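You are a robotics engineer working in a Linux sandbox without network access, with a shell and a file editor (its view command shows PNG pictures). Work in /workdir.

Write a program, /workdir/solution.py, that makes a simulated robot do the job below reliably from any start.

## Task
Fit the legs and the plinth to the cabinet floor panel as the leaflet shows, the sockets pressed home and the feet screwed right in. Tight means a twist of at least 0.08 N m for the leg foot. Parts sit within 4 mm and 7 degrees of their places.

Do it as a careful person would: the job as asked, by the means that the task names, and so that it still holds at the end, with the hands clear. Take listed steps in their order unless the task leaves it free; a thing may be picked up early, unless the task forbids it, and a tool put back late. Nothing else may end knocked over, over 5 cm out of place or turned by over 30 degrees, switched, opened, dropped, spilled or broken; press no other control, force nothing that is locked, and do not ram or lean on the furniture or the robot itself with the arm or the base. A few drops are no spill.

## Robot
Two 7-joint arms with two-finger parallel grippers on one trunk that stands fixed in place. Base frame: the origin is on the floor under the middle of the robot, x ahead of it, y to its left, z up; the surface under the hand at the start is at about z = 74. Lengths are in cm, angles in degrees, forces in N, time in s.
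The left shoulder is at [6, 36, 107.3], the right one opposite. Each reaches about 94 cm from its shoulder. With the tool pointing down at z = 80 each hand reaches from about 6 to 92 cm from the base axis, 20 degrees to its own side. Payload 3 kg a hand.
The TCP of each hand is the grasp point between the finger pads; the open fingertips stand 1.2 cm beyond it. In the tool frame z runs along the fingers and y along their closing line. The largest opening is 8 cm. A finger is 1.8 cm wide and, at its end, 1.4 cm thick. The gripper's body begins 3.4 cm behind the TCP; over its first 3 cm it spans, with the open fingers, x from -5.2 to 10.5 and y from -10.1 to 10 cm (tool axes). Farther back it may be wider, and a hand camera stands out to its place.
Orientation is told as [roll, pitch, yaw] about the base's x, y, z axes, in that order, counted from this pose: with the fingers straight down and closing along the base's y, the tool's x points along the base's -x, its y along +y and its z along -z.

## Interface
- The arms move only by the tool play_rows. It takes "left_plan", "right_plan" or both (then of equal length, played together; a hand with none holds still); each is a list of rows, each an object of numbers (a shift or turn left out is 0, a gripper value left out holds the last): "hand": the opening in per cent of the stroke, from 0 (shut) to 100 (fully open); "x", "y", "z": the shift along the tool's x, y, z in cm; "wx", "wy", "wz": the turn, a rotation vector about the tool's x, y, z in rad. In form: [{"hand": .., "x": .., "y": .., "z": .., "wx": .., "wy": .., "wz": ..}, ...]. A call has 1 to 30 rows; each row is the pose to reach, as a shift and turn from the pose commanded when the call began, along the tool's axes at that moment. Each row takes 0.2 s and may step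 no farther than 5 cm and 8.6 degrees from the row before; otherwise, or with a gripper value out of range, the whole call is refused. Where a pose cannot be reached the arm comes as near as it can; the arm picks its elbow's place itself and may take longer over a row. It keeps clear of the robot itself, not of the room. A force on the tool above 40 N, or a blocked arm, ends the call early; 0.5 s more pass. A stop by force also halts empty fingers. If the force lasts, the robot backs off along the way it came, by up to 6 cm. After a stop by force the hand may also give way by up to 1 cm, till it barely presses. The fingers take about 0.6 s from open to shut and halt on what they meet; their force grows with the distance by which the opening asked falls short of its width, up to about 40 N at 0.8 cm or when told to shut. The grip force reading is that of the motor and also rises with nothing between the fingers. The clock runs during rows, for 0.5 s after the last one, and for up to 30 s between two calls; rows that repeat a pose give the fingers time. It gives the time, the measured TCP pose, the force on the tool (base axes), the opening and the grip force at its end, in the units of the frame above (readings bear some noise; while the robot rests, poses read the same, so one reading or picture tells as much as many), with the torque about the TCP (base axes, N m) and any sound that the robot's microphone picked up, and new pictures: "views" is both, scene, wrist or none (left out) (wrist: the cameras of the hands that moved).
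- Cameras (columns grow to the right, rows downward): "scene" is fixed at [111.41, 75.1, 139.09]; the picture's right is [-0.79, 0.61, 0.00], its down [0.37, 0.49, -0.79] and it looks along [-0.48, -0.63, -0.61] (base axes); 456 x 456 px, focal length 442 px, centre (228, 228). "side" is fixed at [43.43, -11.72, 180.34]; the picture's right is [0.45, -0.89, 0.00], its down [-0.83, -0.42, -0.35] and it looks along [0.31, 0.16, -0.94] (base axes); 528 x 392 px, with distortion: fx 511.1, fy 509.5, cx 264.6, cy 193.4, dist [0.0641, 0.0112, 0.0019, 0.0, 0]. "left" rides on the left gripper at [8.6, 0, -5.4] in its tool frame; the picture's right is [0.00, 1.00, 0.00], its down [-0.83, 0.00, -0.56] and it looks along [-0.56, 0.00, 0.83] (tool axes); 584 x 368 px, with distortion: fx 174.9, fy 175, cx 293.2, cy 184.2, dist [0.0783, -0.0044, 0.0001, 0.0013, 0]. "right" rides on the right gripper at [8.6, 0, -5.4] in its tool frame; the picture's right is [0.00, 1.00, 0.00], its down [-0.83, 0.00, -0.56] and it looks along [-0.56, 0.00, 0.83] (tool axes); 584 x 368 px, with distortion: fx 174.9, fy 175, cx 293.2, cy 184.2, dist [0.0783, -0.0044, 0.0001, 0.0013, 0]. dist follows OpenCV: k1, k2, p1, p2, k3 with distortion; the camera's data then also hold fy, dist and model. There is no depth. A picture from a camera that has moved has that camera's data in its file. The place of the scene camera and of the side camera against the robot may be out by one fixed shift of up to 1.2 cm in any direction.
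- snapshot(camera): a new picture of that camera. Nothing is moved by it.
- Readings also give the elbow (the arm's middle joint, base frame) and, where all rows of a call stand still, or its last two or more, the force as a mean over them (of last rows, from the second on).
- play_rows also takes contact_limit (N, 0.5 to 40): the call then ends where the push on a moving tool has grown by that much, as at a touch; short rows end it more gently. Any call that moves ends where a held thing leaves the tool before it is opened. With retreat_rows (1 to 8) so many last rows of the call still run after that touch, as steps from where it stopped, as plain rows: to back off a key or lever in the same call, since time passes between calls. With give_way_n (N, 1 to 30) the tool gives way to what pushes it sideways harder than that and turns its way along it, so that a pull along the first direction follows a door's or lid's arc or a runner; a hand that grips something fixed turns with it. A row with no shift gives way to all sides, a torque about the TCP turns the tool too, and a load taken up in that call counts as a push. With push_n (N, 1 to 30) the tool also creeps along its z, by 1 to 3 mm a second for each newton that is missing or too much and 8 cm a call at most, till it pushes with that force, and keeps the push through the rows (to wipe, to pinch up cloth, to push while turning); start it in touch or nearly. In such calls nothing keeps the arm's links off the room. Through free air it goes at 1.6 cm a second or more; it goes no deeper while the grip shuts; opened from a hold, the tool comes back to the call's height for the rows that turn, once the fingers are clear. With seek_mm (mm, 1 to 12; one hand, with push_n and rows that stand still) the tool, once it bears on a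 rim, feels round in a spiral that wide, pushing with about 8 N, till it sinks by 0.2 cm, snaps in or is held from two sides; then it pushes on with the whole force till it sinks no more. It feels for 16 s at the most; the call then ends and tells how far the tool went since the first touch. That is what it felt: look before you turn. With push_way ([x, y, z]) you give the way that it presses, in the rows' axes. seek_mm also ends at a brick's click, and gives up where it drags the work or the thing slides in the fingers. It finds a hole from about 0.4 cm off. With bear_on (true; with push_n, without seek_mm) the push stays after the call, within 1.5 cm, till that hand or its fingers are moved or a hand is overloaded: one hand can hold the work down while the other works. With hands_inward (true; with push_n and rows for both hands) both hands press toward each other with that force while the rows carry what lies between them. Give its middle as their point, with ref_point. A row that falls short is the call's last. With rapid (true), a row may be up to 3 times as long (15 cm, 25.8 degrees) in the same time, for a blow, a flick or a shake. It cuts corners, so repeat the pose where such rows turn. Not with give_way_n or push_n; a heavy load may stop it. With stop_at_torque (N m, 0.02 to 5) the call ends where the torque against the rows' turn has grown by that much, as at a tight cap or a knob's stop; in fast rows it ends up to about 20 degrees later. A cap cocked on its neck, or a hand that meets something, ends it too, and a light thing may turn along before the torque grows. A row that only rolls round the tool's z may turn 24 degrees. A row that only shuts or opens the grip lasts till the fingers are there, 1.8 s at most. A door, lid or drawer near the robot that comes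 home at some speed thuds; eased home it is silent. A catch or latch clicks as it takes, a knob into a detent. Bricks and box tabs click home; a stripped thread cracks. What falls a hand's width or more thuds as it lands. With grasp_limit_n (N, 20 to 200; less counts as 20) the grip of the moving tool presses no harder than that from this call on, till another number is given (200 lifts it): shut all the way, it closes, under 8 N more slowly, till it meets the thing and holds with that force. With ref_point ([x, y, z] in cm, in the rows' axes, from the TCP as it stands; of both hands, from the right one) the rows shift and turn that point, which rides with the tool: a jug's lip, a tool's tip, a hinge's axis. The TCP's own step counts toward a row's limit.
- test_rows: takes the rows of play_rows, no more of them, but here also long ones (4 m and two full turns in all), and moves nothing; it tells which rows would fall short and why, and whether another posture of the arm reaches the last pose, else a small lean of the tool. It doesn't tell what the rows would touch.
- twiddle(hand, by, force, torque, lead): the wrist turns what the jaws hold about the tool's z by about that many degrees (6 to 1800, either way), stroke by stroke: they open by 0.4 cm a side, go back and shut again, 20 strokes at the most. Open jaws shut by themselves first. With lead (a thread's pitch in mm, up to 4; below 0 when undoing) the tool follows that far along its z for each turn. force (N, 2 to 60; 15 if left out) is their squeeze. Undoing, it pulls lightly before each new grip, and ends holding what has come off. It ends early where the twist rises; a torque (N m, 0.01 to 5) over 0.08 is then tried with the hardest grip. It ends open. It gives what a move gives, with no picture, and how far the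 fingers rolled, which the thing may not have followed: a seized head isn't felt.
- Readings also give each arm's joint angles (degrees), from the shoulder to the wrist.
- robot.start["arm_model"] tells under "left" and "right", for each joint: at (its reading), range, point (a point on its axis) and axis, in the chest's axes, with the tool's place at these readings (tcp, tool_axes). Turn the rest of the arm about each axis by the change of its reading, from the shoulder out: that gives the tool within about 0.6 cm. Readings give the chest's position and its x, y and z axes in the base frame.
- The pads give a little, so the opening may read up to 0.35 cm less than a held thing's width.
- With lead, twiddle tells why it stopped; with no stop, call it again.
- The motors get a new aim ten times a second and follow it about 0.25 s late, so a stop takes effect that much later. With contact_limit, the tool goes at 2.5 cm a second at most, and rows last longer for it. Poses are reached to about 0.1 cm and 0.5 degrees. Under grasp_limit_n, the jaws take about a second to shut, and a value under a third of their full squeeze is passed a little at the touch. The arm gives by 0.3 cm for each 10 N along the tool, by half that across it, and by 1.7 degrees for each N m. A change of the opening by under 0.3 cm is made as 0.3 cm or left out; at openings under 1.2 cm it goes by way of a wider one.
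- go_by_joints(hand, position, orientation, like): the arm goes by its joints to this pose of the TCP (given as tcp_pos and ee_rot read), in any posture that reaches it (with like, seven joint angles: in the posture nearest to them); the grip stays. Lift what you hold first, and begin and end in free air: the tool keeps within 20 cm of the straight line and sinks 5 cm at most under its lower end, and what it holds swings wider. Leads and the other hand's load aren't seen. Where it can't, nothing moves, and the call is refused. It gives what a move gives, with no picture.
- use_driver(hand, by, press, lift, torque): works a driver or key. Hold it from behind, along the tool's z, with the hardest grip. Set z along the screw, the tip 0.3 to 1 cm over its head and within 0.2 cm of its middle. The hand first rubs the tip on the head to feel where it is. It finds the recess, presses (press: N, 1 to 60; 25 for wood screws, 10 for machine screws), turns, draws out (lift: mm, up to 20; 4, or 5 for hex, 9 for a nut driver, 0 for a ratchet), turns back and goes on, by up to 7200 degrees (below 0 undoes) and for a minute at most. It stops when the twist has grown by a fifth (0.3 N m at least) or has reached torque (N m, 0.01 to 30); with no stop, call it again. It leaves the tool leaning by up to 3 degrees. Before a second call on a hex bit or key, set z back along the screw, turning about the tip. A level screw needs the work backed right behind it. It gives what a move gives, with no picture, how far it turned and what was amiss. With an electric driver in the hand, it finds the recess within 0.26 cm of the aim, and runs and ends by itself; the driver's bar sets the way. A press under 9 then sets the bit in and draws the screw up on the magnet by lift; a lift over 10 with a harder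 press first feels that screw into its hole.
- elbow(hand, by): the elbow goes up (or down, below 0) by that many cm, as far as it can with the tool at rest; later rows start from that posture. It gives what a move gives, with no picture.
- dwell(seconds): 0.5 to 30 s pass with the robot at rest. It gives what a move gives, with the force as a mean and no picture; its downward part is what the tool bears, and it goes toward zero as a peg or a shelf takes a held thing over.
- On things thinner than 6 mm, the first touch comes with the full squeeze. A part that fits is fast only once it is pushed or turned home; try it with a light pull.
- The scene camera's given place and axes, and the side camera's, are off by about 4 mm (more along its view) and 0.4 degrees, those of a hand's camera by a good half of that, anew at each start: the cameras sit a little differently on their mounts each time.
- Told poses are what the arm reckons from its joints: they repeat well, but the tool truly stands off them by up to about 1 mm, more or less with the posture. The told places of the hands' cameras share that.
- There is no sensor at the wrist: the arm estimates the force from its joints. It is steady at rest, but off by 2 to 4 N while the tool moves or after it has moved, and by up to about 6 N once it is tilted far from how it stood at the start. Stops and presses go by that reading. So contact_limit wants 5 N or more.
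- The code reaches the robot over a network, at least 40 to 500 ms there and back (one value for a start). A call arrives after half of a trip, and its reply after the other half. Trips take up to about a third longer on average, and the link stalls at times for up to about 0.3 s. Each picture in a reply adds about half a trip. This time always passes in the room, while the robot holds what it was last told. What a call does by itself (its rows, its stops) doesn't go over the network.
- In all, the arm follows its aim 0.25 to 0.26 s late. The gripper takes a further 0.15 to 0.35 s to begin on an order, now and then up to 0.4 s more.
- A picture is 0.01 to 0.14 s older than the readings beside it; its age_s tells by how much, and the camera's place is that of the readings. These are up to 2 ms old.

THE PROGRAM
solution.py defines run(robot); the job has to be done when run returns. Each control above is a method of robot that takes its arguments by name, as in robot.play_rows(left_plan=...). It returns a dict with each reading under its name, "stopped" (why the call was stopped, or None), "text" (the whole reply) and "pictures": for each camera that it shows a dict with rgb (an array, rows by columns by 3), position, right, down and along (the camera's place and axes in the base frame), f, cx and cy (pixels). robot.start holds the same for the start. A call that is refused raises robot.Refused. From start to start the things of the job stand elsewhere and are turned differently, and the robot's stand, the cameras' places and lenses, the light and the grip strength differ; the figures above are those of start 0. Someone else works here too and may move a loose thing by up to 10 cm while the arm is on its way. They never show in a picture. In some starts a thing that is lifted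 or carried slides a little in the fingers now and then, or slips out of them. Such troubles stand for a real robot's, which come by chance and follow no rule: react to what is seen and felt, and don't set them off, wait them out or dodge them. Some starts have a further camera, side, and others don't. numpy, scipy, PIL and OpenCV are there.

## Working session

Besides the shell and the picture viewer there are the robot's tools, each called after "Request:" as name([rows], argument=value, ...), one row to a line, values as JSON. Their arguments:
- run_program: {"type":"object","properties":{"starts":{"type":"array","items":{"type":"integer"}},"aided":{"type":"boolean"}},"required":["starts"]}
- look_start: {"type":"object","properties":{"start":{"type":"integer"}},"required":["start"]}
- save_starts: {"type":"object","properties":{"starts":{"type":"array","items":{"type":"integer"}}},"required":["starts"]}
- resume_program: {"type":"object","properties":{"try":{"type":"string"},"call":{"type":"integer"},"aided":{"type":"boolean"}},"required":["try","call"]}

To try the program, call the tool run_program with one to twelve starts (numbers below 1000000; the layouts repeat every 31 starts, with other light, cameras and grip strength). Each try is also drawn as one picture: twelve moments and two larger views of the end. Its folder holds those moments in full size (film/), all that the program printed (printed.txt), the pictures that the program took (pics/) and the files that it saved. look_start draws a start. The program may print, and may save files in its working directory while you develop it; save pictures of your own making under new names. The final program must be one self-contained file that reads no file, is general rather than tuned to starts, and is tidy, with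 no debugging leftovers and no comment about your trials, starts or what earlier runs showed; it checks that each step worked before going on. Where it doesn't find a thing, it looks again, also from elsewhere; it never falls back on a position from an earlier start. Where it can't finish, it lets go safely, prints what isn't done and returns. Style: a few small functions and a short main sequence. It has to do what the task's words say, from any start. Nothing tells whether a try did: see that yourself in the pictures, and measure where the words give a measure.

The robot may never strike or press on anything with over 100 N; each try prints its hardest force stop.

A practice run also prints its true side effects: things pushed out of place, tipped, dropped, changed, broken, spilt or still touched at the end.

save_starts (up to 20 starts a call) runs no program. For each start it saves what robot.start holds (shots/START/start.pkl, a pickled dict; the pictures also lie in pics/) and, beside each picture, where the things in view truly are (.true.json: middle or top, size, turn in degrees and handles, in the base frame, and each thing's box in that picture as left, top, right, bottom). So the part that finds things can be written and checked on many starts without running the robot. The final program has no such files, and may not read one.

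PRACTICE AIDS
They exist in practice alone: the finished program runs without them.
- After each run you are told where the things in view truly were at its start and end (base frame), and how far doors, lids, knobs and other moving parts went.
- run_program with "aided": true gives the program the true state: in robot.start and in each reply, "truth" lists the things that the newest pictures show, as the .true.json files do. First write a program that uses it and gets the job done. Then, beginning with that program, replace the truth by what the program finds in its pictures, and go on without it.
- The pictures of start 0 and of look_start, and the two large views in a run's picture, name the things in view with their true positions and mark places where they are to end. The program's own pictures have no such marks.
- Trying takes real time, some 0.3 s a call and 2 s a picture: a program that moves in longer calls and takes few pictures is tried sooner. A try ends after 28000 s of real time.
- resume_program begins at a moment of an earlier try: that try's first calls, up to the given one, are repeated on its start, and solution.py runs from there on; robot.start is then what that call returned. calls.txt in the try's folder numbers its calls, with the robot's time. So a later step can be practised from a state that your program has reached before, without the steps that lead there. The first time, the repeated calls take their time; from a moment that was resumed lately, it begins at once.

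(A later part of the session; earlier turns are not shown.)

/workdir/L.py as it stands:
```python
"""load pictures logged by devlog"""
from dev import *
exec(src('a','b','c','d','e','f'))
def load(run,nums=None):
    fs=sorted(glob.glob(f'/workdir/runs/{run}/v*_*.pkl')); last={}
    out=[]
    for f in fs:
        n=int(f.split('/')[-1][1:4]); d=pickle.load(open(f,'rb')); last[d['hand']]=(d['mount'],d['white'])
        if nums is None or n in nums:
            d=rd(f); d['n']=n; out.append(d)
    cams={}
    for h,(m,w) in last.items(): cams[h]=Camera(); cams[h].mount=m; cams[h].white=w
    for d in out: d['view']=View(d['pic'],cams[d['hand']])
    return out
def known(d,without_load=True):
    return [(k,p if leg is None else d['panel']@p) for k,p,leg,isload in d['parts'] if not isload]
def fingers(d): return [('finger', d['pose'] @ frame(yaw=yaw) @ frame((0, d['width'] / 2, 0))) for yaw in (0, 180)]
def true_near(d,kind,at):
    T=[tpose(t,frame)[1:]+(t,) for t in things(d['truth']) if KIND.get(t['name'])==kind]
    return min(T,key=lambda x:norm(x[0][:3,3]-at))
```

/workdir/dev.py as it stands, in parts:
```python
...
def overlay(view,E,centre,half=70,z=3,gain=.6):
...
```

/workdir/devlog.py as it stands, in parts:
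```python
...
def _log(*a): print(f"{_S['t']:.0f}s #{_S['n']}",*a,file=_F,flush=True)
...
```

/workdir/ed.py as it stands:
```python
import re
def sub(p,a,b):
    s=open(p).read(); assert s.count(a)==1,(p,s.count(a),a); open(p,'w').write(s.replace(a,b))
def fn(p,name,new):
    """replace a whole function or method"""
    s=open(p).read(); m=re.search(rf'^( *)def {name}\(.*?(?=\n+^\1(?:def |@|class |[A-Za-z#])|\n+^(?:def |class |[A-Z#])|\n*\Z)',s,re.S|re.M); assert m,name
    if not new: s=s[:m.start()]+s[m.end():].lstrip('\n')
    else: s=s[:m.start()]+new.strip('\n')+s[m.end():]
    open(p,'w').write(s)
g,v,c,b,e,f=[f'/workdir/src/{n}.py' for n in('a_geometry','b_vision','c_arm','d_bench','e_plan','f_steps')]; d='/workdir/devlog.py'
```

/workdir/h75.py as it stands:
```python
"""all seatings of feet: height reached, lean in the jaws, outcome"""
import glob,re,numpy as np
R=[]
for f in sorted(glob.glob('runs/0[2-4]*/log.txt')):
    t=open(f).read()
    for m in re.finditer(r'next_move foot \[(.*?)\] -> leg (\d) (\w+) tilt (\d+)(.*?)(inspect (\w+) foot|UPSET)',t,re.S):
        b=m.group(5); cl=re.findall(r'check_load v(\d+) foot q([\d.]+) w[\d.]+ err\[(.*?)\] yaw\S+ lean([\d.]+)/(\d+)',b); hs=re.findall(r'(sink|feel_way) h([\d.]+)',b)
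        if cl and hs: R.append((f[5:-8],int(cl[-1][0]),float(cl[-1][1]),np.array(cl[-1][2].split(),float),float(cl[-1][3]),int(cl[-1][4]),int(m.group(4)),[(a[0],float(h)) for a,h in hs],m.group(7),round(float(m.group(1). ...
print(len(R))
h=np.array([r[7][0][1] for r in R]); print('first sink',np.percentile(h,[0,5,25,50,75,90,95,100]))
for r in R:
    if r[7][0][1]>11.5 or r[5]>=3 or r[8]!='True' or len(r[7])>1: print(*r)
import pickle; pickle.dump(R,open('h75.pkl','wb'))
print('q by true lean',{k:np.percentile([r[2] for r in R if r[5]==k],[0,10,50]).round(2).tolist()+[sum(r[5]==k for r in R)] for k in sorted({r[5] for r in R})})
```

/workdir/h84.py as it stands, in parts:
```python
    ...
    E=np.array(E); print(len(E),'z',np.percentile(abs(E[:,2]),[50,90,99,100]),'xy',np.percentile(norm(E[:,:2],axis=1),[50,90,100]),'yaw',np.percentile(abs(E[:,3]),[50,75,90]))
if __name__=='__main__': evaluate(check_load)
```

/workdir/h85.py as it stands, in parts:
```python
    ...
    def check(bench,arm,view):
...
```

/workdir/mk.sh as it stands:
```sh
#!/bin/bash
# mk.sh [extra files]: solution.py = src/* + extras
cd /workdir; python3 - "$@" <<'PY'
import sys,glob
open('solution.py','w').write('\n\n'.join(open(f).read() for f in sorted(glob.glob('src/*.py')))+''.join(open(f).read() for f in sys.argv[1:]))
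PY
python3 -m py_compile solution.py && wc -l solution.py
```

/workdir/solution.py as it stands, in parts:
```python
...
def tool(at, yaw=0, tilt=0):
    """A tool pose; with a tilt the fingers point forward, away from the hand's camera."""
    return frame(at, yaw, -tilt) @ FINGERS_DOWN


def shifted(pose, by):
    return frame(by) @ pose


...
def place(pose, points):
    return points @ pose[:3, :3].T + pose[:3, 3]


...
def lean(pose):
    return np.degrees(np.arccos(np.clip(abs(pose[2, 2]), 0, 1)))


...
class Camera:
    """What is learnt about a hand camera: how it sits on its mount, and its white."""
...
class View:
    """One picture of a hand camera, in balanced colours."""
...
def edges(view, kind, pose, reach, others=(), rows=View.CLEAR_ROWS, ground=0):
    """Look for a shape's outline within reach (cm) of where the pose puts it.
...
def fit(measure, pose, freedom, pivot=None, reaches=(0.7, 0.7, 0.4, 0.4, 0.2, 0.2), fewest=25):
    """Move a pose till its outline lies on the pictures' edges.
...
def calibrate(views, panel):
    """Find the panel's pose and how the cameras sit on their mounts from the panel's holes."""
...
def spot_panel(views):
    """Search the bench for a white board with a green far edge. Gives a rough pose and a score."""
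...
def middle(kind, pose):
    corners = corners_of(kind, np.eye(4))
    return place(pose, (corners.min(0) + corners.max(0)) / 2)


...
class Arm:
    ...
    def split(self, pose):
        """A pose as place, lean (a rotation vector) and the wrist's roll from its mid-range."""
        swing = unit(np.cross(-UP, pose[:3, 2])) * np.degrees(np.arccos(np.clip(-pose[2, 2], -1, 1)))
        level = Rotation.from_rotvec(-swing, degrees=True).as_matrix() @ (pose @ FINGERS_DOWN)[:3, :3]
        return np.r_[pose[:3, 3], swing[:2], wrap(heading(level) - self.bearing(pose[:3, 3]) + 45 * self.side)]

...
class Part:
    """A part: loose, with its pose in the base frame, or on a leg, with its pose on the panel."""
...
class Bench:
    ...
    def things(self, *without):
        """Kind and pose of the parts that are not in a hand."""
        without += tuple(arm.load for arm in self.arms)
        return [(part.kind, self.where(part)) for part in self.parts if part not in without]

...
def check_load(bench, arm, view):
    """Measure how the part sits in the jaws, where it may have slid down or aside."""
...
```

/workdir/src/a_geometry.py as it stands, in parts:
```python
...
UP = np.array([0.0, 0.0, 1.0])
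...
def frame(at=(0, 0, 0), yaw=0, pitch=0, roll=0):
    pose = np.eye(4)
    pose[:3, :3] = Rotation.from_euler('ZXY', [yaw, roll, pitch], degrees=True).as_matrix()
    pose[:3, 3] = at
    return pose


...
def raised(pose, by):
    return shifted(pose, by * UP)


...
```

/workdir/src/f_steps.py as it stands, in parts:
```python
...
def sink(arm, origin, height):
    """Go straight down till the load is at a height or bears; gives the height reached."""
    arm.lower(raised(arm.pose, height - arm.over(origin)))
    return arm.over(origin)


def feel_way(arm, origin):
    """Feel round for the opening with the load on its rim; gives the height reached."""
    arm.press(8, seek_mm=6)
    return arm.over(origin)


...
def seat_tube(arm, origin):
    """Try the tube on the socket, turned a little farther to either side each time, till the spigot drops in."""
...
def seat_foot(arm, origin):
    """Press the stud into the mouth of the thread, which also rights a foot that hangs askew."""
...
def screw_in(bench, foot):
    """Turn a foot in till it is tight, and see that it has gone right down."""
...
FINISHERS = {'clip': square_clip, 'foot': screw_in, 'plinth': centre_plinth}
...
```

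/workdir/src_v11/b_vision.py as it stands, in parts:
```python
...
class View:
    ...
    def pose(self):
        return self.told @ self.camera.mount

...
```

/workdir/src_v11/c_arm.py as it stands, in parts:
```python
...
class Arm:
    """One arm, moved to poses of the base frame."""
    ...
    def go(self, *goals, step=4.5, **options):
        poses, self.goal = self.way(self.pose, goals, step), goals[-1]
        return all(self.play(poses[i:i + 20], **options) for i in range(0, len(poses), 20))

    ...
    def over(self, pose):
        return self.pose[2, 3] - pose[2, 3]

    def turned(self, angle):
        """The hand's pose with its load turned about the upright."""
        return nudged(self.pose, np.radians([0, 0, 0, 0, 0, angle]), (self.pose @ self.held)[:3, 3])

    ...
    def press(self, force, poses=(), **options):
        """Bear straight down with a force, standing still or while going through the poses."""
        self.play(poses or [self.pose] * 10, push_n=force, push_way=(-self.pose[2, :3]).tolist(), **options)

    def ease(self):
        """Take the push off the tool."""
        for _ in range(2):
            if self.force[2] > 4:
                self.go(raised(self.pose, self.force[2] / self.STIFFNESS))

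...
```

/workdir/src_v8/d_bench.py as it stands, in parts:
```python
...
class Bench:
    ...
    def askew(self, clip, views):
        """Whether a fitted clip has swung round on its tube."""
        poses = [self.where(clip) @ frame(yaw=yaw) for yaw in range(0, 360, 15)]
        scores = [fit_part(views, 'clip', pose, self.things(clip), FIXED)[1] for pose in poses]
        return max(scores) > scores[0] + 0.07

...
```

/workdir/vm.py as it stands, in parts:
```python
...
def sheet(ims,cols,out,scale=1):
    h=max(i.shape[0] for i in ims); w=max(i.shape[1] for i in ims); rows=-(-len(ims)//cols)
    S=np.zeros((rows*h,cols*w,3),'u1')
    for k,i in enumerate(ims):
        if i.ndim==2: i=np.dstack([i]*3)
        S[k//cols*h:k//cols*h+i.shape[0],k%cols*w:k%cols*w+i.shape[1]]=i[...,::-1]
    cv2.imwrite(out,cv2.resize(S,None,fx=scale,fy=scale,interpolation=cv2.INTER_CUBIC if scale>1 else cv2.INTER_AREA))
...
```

View /workdir/runs/061_start616/film.png

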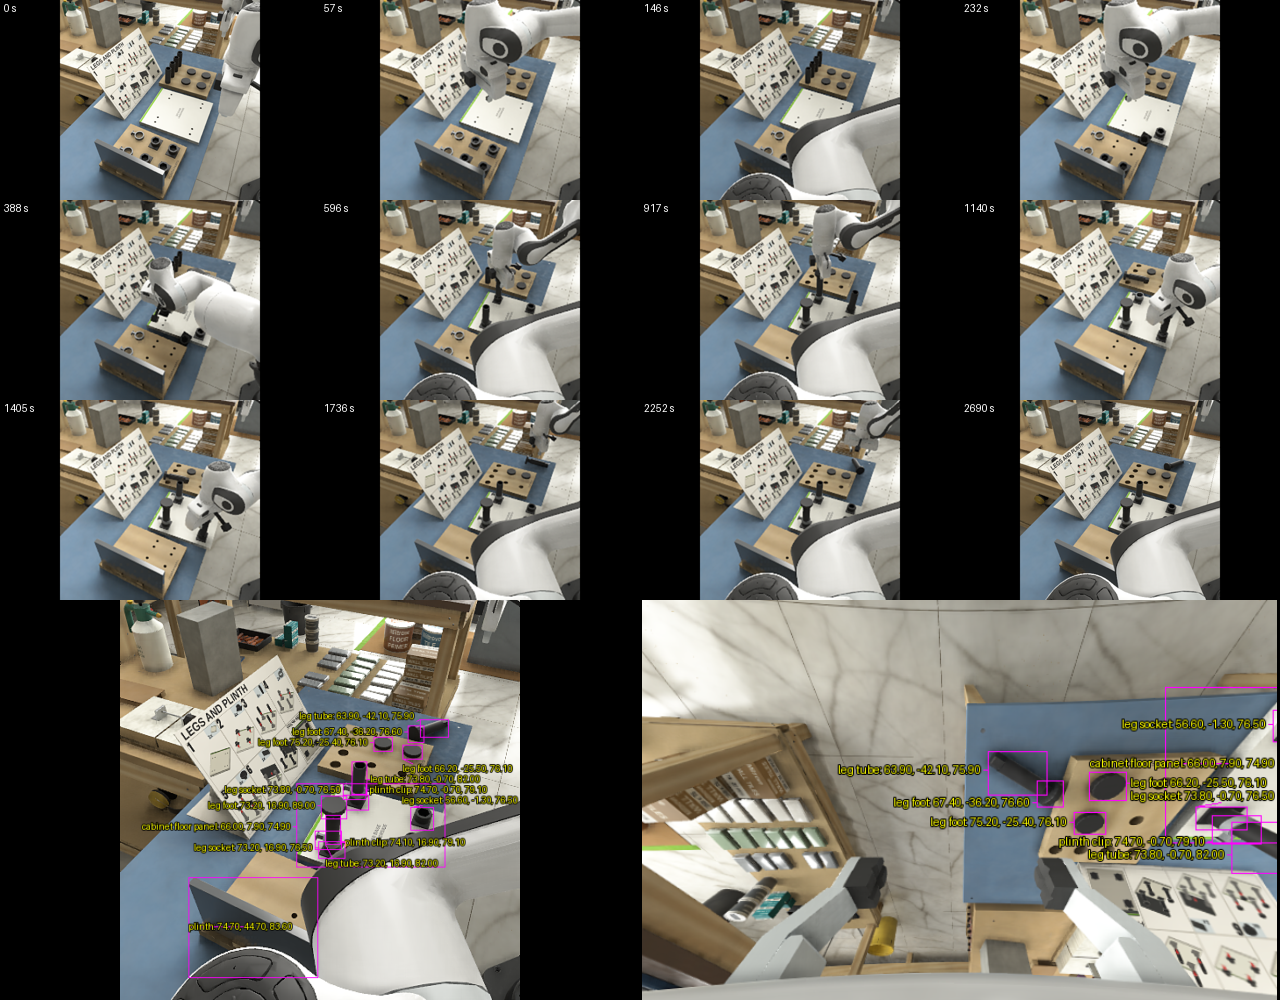

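```bash
cd /workdir && python3 -c "
from PIL import Image
ns=['449_left','451_left','457_left','470_right','472_right','479_right','494_right','507_right','527_left']
ims=[Image.open(f'runs/061_start616/pics/{n}.png') for n in ns]
W,H=ims[0].size
S=Image.new('RGB',(W*3,H*3))
for i,im in enumerate(ims): S.paste(im,((i%3)*W,(i//3)*H))
S.save('o608.png')"; for n in 472 479 494 507; do cut -c1-140 runs/061_start616/pics/${n}_right.json; echo; done
```

```text
{"position": [66.86, -17.43, 89.2], "right": [-0.2573, 0.9664, 0.0003], "down": [0.7988, 0.2125, 0.5628], "along": [0.5439, 0.145, -0.8265],

{"position": [67.12, -5.31, 101.15], "right": [-0.5382, 0.8428, -0.0056], "down": [0.6987, 0.4499, 0.5563], "along": [0.4714, 0.2955, -0.831

{"position": [66.98, -5.17, 101.17], "right": [-0.5341, 0.8454, -0.0032], "down": [0.7019, 0.4456, 0.5558], "along": [0.4713, 0.2946, -0.831

{"position": [66.71, -5.07, 101.71], "right": [-0.5313, 0.8471, -0.0001], "down": [0.7007, 0.4396, 0.5619], "along": [0.4761, 0.2985, -0.827
```

View /workdir/o608.png

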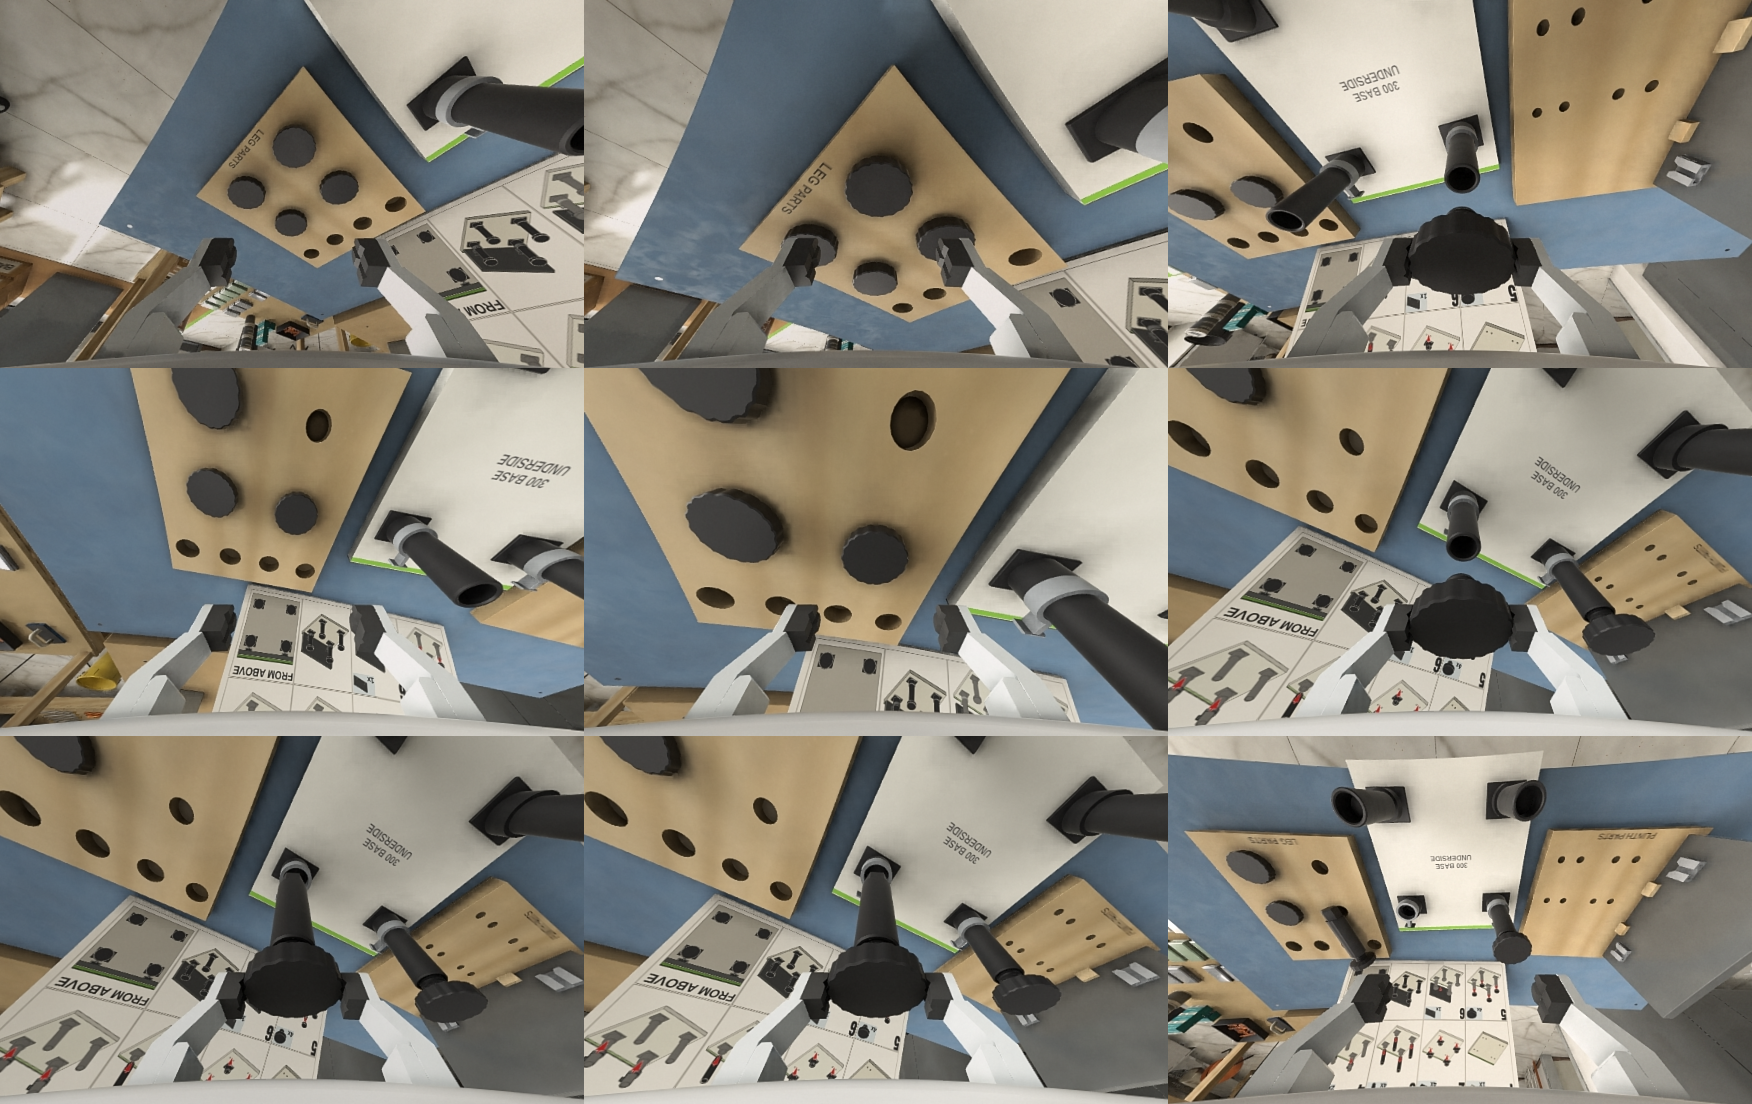

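```bash
cd /workdir && cat > xr.py <<'EOF'


def run(robot):
    np.set_printoptions(precision=2, suppress=True, linewidth=200)
    arm = Arm(robot, 'right')
    def show(tag):
        r = robot.snapshot(camera='right')
        t = r['truth']; t = t['things'] if isinstance(t, dict) else t
        print(tag, arm.pose[:3, 3], np.array(arm.reply['right_ee_rot']), 'F', arm.force, arm.width, str(arm.reply['stopped'])[:150],
              [(x['name'][-4:], x['centre'], x['yaw'], x['tilt']) for x in t if x['name'] in ('leg tube', 'leg foot') and norm((x['centre'] - arm.pose[:3, 3])[:2]) < 4])
        return [x for x in t if 'foot' in x['name'] and norm((x['centre'] - arm.pose[:3, 3])[:2]) < 4][0]
    foot = show('start')
    arm.held = inv(arm.pose) @ frame(np.array(foot['centre']) - 1.75 * UP)
    origin = raised(arm.pose, 75.8 - (foot['centre'][2] - 1.75))
    show(f'sink {sink(arm, origin, 11.1):.2f}')
    arm.press(16, give_way_n=2); show(f'press {arm.over(origin):.2f}')
    show(f'feel {feel_way(arm, origin):.2f}')
    arm.press(16, give_way_n=2); show(f'press {arm.over(origin):.2f}')
    arm.ease(); show('eased')
    for k in range(6):
        arm.go(arm.turned(10)); base = arm.pose
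        arm.go(raised(arm.pose, 0.6), step=0.3); show(f'back {10 * k + 10}, lifted')
        arm.go(base, step=0.3)
EOF
./mk.sh xr.py; python3 h75.py | tail -30 | cut -c1-200
```

```text
1716 solution.py
031_start381 88 0.46 [ 0.04 -0.03 -0.09] 0.3 5 14 [('s', 11.52)] True 74.0
031_start386 88 0.68 [ 0.05 -0.06  0.07] 0.2 3 14 [('s', 11.53)] True 74.0
031_start389 88 0.35 [-0.16 -0.04 -0.15] 0.3 5 14 [('s', 11.41)] True 74.0
031_start395 120 0.95 [-0.12 -0.03  0.01] 0.3 3 28 [('s', 11.48)] True 74.9
034_start375 144 0.77 [-0.02  0.07  0.11] 0.2 1 28 [('s', 11.61)] True 74.9
034_start378 139 0.47 [-0.49 -0.35  0.2 ] 0.3 2 40 [('s', 12.19), ('f', 12.27), ('s', 12.11), ('f', 12.1), ('s', 12.2), ('f', 12.16)] None 76.7
034_start378 170 0.53 [-0.05 -0.2   0.15] 0.3 4 14 [('s', 12.09), ('f', 11.56)] True 74.0
034_start383 162 0.41 [-0.11 -0.07 -0.04] 0.2 5 14 [('s', 11.45)] True 74.0
035_start403 84 0.9 [-0.12 -0.    0.14] 0.0 4 28 [('s', 11.66)] True 74.9
035_start409 77 0.76 [-0.01  0.04 -0.04] 0.1 1 0 [('s', 12.01), ('f', 11.92), ('s', 11.4)] True 74.4
035_start409 89 0.35 [ 0.05 -0.11 -0.05] 0.1 4 14 [('s', 11.44)] True 74.0
035_start413 84 0.7 [ 0.02  0.04 -0.02] 0.3 3 0 [('s', 11.34)] True 74.0
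038_start421 113 0.86 [ 0.12 -0.06 -0.01] 0.0 1 0 [('s', 11.53)] True 74.4
038_start421 117 0.9 [ 0.1  -0.04  0.06] 0.3 0 0 [('s', 11.51)] False 74.4
038_start421 143 0.25 [-0.05 -0.05 -0.12] 0.3 5 14 [('s', 11.41)] True 74.0
038_start424 130 0.96 [ 0.07  0.03 -0.13] 0.6 1 0 [('s', 12.07), ('f', 11.46)] False 74.4
038_start432 96 0.54 [-0.05  0.02  0.03] 0.4 5 14 [('s', 11.47)] True 74.0
043_start500 88 0.52 [-0.17  0.    0.02] 0.8 6 0 [('s', 11.15)] False 87.2
044_start506 96 0.99 [-0.12 -0.07  0.16] 0.3 0 28 [('s', 11.52)] True 74.9
044_start507 96 0.46 [ 0.05 -0.04 -0.08] 0.1 6 14 [('s', 11.81), ('f', 11.34)] True 74.0
044_start508 96 0.95 [-0.01 -0.03  0.06] 0.5 1 28 [('s', 11.52)] True 74.9
045_start510 98 0.86 [-0.06  0.01 -0.01] 0.4 4 0 [('s', 11.56)] True 74.0
045_start511 96 0.62 [-0.04  0.01 -0.01] 0.3 3 14 [('s', 11.38)] True 74.0
045_start513 97 0.58 [ 0.14 -0.06 -0.09] 0.3 5 0 [('s', 11.34)] True 74.0
045_start514 114 0.33 [-0.02 -0.15 -0.07] 0.3 5 14 [('s', 11.43)] True 74.0
046_start516 114 0.66 [-0.04 -0.04  0.06] 0.3 3 14 [('s', 11.49)] True 74.0
047_start524 96 0.91 [ 0.1  -0.16  0.06] 0.7 6 28 [('s', 11.63)] True 74.9
047_start525 96 0.52 [ 0.02  0.08 -0.03] 0.6 5 14 [('s', 11.46)] True 74.0
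047_start526 96 0.54 [-0.16 -0.11  0.06] 0.3 5 14 [('s', 11.65)] False 74.0
q by true lean {0: [0.33, 0.62, 0.79, 156], 1: [0.45, 0.59, 0.77, 79], 2: [0.47, 0.49, 0.8, 8], 3: [0.62, 0.64, 0.69, 6], 4: [0.35, 0.4, 0.7, 4], 5: [0.25, 0.34, 0.5, 14], 6: [0.46, 0.47, 0.52, 3]}
```

Request:
resume_program(try="061_start616", call=432, aided=true)

```text
start 616: the program ran to its end; ended at 940 s after 36 calls; force stops 0; side effects: ul foot2 is still touched; picture: runs/062_start616/film.png
truly, at the start (base frame, cm): cabinet floor panel middle [71.1, 7.0, 74.9], turned -89.0 degrees; leg tube middle [84.5, -11.3, 80.2], turned -89.0 degrees; leg tube middle [84.6, -17.3, 80.2], turned -89.0 degrees; leg tube middle [84.6, -23.3, 80.2], turned -89.0 degrees; leg tube middle [84.7, -29.3, 80.2], turned -89.0 degrees; plinth clip middle [81.9, 37.4, 77.1], turned -92.0 degrees; plinth clip middle [81.6, 28.4, 77.1], turned -92.0 degrees; plinth middle [74.7, 44.7, 83.6], turned -2.0 degrees; leg socket middle [65.0, 38.0, 77.1], turned -92.0 degrees; leg foot middle [66.1, -15.5, 76.1], turned -89.0 degrees; leg socket middle [64.7, 29.0, 77.1], turned -92.0 degrees; leg foot middle [66.2, -25.5, 76.1], turned -89.0 degrees; leg socket middle [73.0, 37.7, 77.1], turned -92.0 degrees; leg foot middle [75.1, -15.4, 76.1], turned -89.0 degrees; leg socket middle [72.7, 28.7, 77.1], turned -92.0 degrees; leg foot middle [75.2, -25.4, 76.1], turned -89.0 degrees
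truly, at the end (base frame, cm): cabinet floor panel middle [66.4, 7.6, 74.9], turned -87.0 degrees; leg tube middle [57.2, -1.7, 82.0], turned -86.0 degrees; leg tube middle [56.3, 15.8, 82.0], turned -87.0 degrees; leg tube middle [74.5, -0.8, 82.0], turned -87.0 degrees; leg tube middle [73.4, 16.7, 82.0], turned -87.0 degrees; plinth clip middle [74.3, 16.8, 79.1], turned -86.0 degrees; plinth clip middle [75.3, -0.8, 79.1], turned -89.0 degrees; plinth middle [74.7, 44.7, 83.6], turned -2.0 degrees; leg socket middle [57.2, -1.7, 76.5], turned 93.0 degrees; leg foot middle [73.4, 16.7, 89.0], turned -56.0 degrees; leg socket middle [74.4, -0.8, 76.6], turned 93.0 degrees; leg foot middle [66.2, -25.5, 76.1], turned -89.0 degrees; leg socket middle [73.5, 16.7, 76.5], turned 93.0 degrees; leg foot middle [74.6, -0.7, 89.2], turned -10.0 degrees; leg socket middle [56.3, 15.8, 76.6], turned -87.0 degrees; leg foot middle [75.2, -25.4, 76.1], turned -89.0 degrees
start [74.23 -0.72 91.7 ] [-0.3 -0.1 32.1] F [0.8 1.3 1.2] 5.2 None [('tube', [74.1, -0.7, 82.0], -89.0, 0), ('foot', [74.3, -0.7, 89.6], -69.0, 0)]
sink 11.40 [74.16 -0.66 91.05] [-0.2 -0.1 32.1] F [-0.7 -0.7  5.8] 5.2 None [('tube', [74.2, -0.7, 82.0], -88.0, 0), ('foot', [74.2, -0.6, 88.9], -69.0, 0)]
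press 11.38 [74.21 -0.61 91.03] [-0.2 -0.1 32.5] F [-2.2 -1.6 16.7] 5.2 None [('tube', [74.2, -0.6, 82.0], -88.0, 1), ('foot', [74.2, -0.6, 88.9], -69.0, 1)]
feel 11.35 [74.8  -0.61 91.  ] [ 1.4 -0.2 32.4] F [-3.2  7.5  7.1] 5.2 None [('tube', [74.4, -0.7, 82.0], -87.0, 3), ('foot', [74.7, -0.6, 89.0], -69.0, 3)]
press 11.35 [74.53 -0.41 91.  ] [ 0.  -0.8 32.3] F [-0.9  3.2 15.5] 5.2 None [('tube', [74.3, -0.6, 82.0], -87.0, 2), ('foot', [74.5, -0.4, 89.0], -69.0, 2)]
eased [74.49 -0.44 91.02] [ 0.  -0.7 32.3] F [0.8 4.2 2.9] 5.2 None [('tube', [74.3, -0.6, 82.0], -87.0, 2), ('foot', [74.5, -0.5, 89.0], -69.0, 2)]
back 10, lifted [74.59 -0.74 91.21] [-0.7 -0.3 41.7] F [-0.6 -0.5 -0.5] 5.2 None [('tube', [74.4, -0.8, 82.0], -86.0, 0), ('foot', [74.6, -0.8, 89.4], -59.0, 1)]
back 20, lifted [74.27 -0.47 91.88] [ 0.   0.  51.9] F [-2.6  1.7  0.5] 5.2 None [('tube', [74.4, -0.8, 82.0], -86.0, 0), ('foot', [74.3, -0.5, 89.8], -50.0, 1)]
back 30, lifted [74.47 -0.61 91.81] [-0.2 -0.6 61.6] F [ 0.6  0.7 -0.9] 5.2 None [('tube', [74.4, -0.8, 82.0], -87.0, 0), ('foot', [74.5, -0.6, 89.7], -40.0, 1)]
back 40, lifted [74.48 -0.66 91.79] [-0.3 -0.5 71.4] F [-0.2  1.3 -0.9] 5.2 None [('tube', [74.4, -0.8, 82.0], -87.0, 0), ('foot', [74.5, -0.6, 89.8], -30.0, 1)]
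back 50, lifted [74.58 -0.63 91.82] [-0.3 -0.5 81.4] F [ 1.   0.4 -0.9] 5.2 None [('tube', [74.4, -0.8, 82.0], -87.0, 0), ('foot', [74.6, -0.6, 89.8], -20.0, 1)]
back 60, lifted [74.61 -0.69 91.96] [-0.2 -0.8 91.6] F [ 0.3  0.9 -2.2] 5.2 None [('tube', [74.4, -0.8, 82.0], -87.0, 0), ('foot', [74.6, -0.7, 89.9], -10.0, 0)]
```

```bash
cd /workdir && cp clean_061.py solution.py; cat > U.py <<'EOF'
"""views of an unaided run"""
from L import *
import json
from PIL import Image
def upic(run,name):
    p=json.load(open(f'runs/{run}/pics/{name}.json')); p['rgb']=np.array(Image.open(f'runs/{run}/pics/{name}.png').convert('RGB')); return p
def ucams(run):
    cams={'left':Camera(),'right':Camera()}
    names=[f.split('/')[-1][:-4] for f in sorted(glob.glob(f'runs/{run}/pics/*.png')) if not f.split('/')[-1].startswith('000')][:17]
    views=[View(upic(run,n),cams[n.split('_')[1]]) for n in names]
    panel,q=calibrate(views,spot_panel(views[:9])[0]); print('calibrated',round(q,2)); return cams
_d=load('056_start608',[70])[0]; REL=inv(_d['pose'])@_d['view'].told
EOF
cat > h89.py <<'EOF'
"""feet in hand: cache views -> feet.pkl"""
from U import *
O=[o for o in pickle.load(open('inhand.pkl','rb')) if o[2]=='foot']
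C=[]
for o in O:
    d=pickle.load(open(glob.glob(f'runs/{o[0]}/v{o[1]:03d}_*.pkl')[0],'rb')); d['name']=f'{o[0]}:{o[1]}'; C.append(d)
cams=ucams('061_start616'); p=upic('061_start616','479_right'); v=View(p,cams['right']); pose=v.told@inv(REL); p['rgb']=cv2.imencode('.png',p['rgb'])[1]
C.append(dict(pic=p,pose=pose,width=5.2,mount=cams['right'].mount,white=cams['right'].white,held=inv(tool((0,0,3.4),0,0)),name='616',parts=[],panel=None,truth=[dict(name='leg foot',centre=place(pose,np.array([0,0,2.13])).tolist(),yaw=0.,tilt=0)]))
pickle.dump(C,open('feet.pkl','wb'))
EOF
cat > h90.py <<'EOF'
from L import *
C=pickle.load(open('feet.pkl','rb'))
class A: pass
def setup(d):
    cam=Camera(); cam.mount=d['mount']; cam.white=d['white']; v=View(dict(d['pic'],rgb=cv2.imdecode(d['pic']['rgb'],1)),cam)
    arm=A(); arm.load=Part('foot',None); arm.width,arm.pose,arm.held=d['width'],d['pose'],d['held']; arm.fingers=lambda: Arm.fingers(arm)
    b=A(); b.things=lambda: known(d)
    return b,arm,v
def truth(d,c): return min([t for t in things(d['truth']) if t['name']=='leg foot'],key=lambda t:norm(t['centre']-c))
def evaluate(check,show=True):
    E=[]
    for d in C:
        b,arm,v=setup(d); before=place(arm.pose@arm.held,1.75*UP)
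        q=check(b,arm,v); c=place(arm.pose@arm.held,1.75*UP); t=truth(d,c)
        e=[*(c-t['centre']),q]; E.append(e)
        if show and (abs(e[2])>.22 or norm(e[:2])>.27 or before[2]-t['centre'][2]>.4): print(d['name'],np.array(e),'slid',round(before[2]-t['centre'][2],1),'lean',lean(arm.pose).round())
    E=np.array(E); print(len(E),'z',np.percentile(abs(E[:,2]),[50,90,99,100]),'xy',np.percentile(norm(E[:,:2],axis=1),[50,90,99,100]))
if __name__=='__main__':
    evaluate(check_load); ims=[]
    for d in C:
        if d['name'] in ('616','052_start528:96'):
            b,arm,v=setup(d); t=truth(d,arm.pose[:3,3]); nominal=arm.pose@arm.held; check_load(b,arm,v); true=shifted(nominal,t['centre']-place(nominal,1.75*UP))
            for at in (nominal,arm.pose@arm.held,true):
                print(d['name'],fit(lambda a,r:[edges(v,'foot',a,r,b.things()+arm.fingers(),rows=330)],at,(.06,.1,.15,.1,.7,.2),None,(.4,.3,.2,.2),12)[1])
                ims.append(overlay(v,[edges(v,'foot',at,.2,b.things()+arm.fingers(),rows=330)],middle('foot',at),half=70,z=3))
    sheet(ims,3,'o.png',1)
EOF
OMP_NUM_THREADS=1 python3 h89.py; OMP_NUM_THREADS=1 python3 h90.py
```

```text
calibrated 1.0
034_start378:128 [-0.46 -0.37  0.25  0.73] slid 0.3 lean 40.0
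034_start378:131 [-0.45 -0.42  0.2   0.77] slid 0.2 lean 40.0
034_start378:132 [-0.51 -0.42  0.26  0.78] slid 0.3 lean 40.0
034_start378:135 [-0.68 -0.5   0.29  0.76] slid 0.3 lean 40.0
034_start378:136 [-0.52 -0.49  0.07  0.47] slid 0.1 lean 40.0
034_start378:139 [-0.48 -0.36  0.2   0.51] slid 0.2 lean 39.0
035_start403:72 [-0.01  0.03  0.    0.69] slid 0.6 lean 14.0
035_start406:89 [-0.06 -0.08  0.05  0.56] slid 0.6 lean 14.0
035_start409:77 [-0.01  0.04 -0.04  0.76] slid 0.5 lean 0.0
038_start422:94 [-0.01  0.01 -0.01  0.91] slid 0.4 lean 0.0
038_start424:122 [ 0.08 -0.19 -0.27  0.73] slid 0.3 lean 0.0
045_start514:102 [-0.23 -0.15  0.06  0.45] slid 0.1 lean 0.0
047_start524:96 [ 0.1  -0.16  0.06  0.91] slid 0.6 lean 28.0
052_start514:88 [-0.03 -0.09  0.03  0.52] slid 0.7 lean 0.0
052_start528:96 [-0.21  0.04  0.8   0.73] slid 0.8 lean 28.0
052_start528:97 [ 0.01 -0.02  0.    0.91] slid 0.5 lean 28.0
616 [ 0.01 -0.02  0.48  0.86] slid 0.5 lean 0.0
242 z [0.04 0.11 0.28 0.8 ] xy [0.09 0.17 0.64 0.84]
052_start528:96 0.39191863
052_start528:96 0.5858673
052_start528:96 0.6382182
616 0.8636364
616 0.90909094
616 0.049588285
```

View /workdir/o.png

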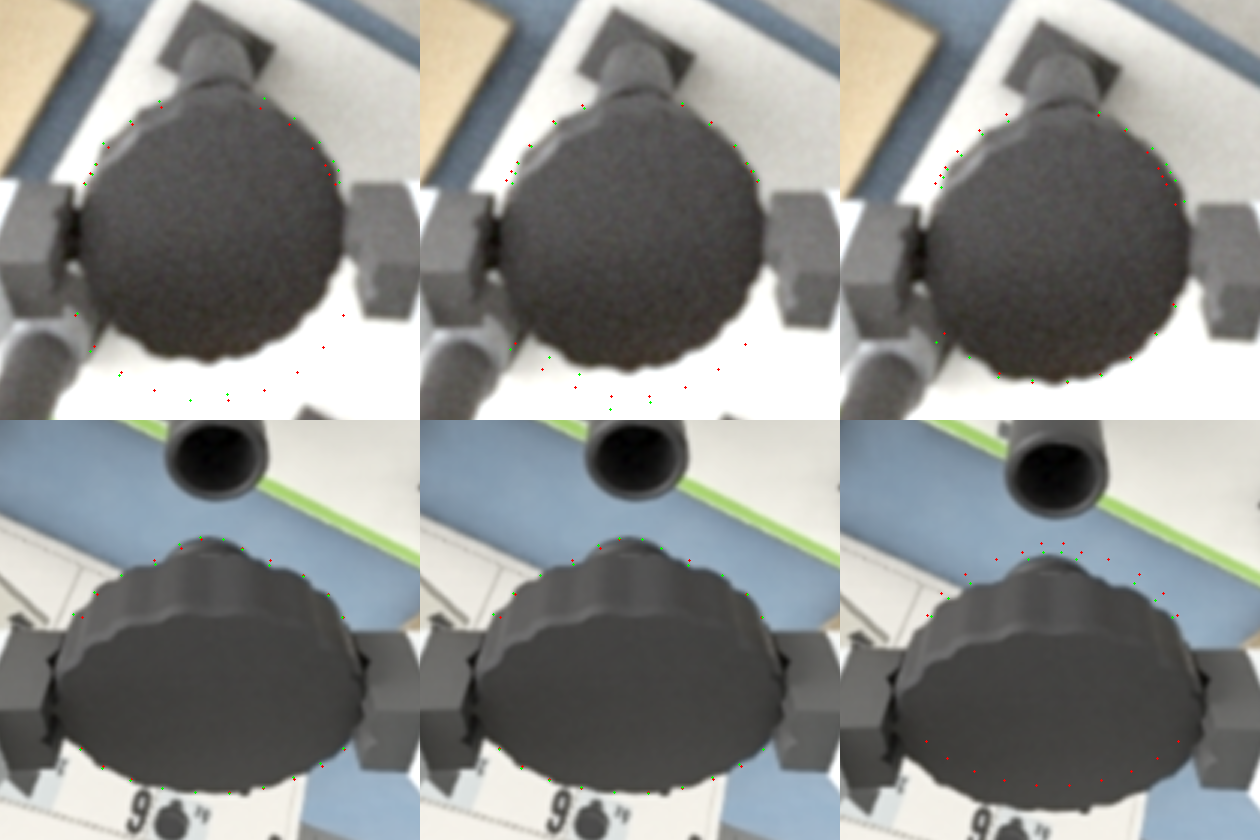

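```bash
cd /workdir && python3 - <<'EOF'
from ed import *
fn(f,'seat_tube','''def seat_tube(arm, origin):
    """Try the tube on the socket, turned a little farther to either side each time, till the spigot drops in."""
    for pose in [arm.turned(angle) for angle in sorted(np.arange(-28, 32, 3.5), key=abs)]:
        arm.go(raised(pose, arm.over(pose)))
        height = sink(arm, origin, 0.2)
        if height < 1.4:
            arm.press(12)
            return True
        if height > 3.1:  # above the socket's rim: it has slid down in the jaws
            break
        arm.go(raised(arm.pose, 2.3), step=0.8)
    return False
''')
fn(f,'seat_foot','''def seat_foot(arm, origin):
    """Press the stud into the mouth of the thread, which also rights a foot that hangs askew.

    A foot that seems a little high may only have slid in the jaws. It is not lifted, or it may take the tube along.
    """
    sink(arm, origin, 11.1)
    arm.press(16, give_way_n=2)
    if arm.over(origin) > 11.7:
        feel_way(arm, origin)
        arm.press(16, give_way_n=2)
    return arm.over(origin) < 12.6
''')
EOF
cat > xl.py <<'EOF'


# ---- development only: pretend that the load slid after the last look (the believed pose is put too high)
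_seen=Counter(); _line_up=line_up
def line_up(bench,arm,leg):
    origin=_line_up(bench,arm,leg); kind=arm.load.kind; _seen[kind,leg]+=1
    k=int(_S['bench'].panel[1,3]*7)
    slid={'tube':(1.2,2.0,2.8,1.6)[(leg+k)%4]*(_seen[kind,leg]==1 and leg<3),'foot':(0.5,0.8,0.65,1.0)[(leg+k)%4]*(_seen[kind,leg]==1)}.get(kind,0)
    if slid: _log('PRETEND',kind,slid)
    return raised(origin,-slid)
FINISHERS['foot']=lambda bench,foot:(screw_in(bench,foot) if foot.leg==1 else None)
_skip={'plinth'}
EOF
./mk.sh devlog.py xl.py
```

```text
1797 solution.py
```

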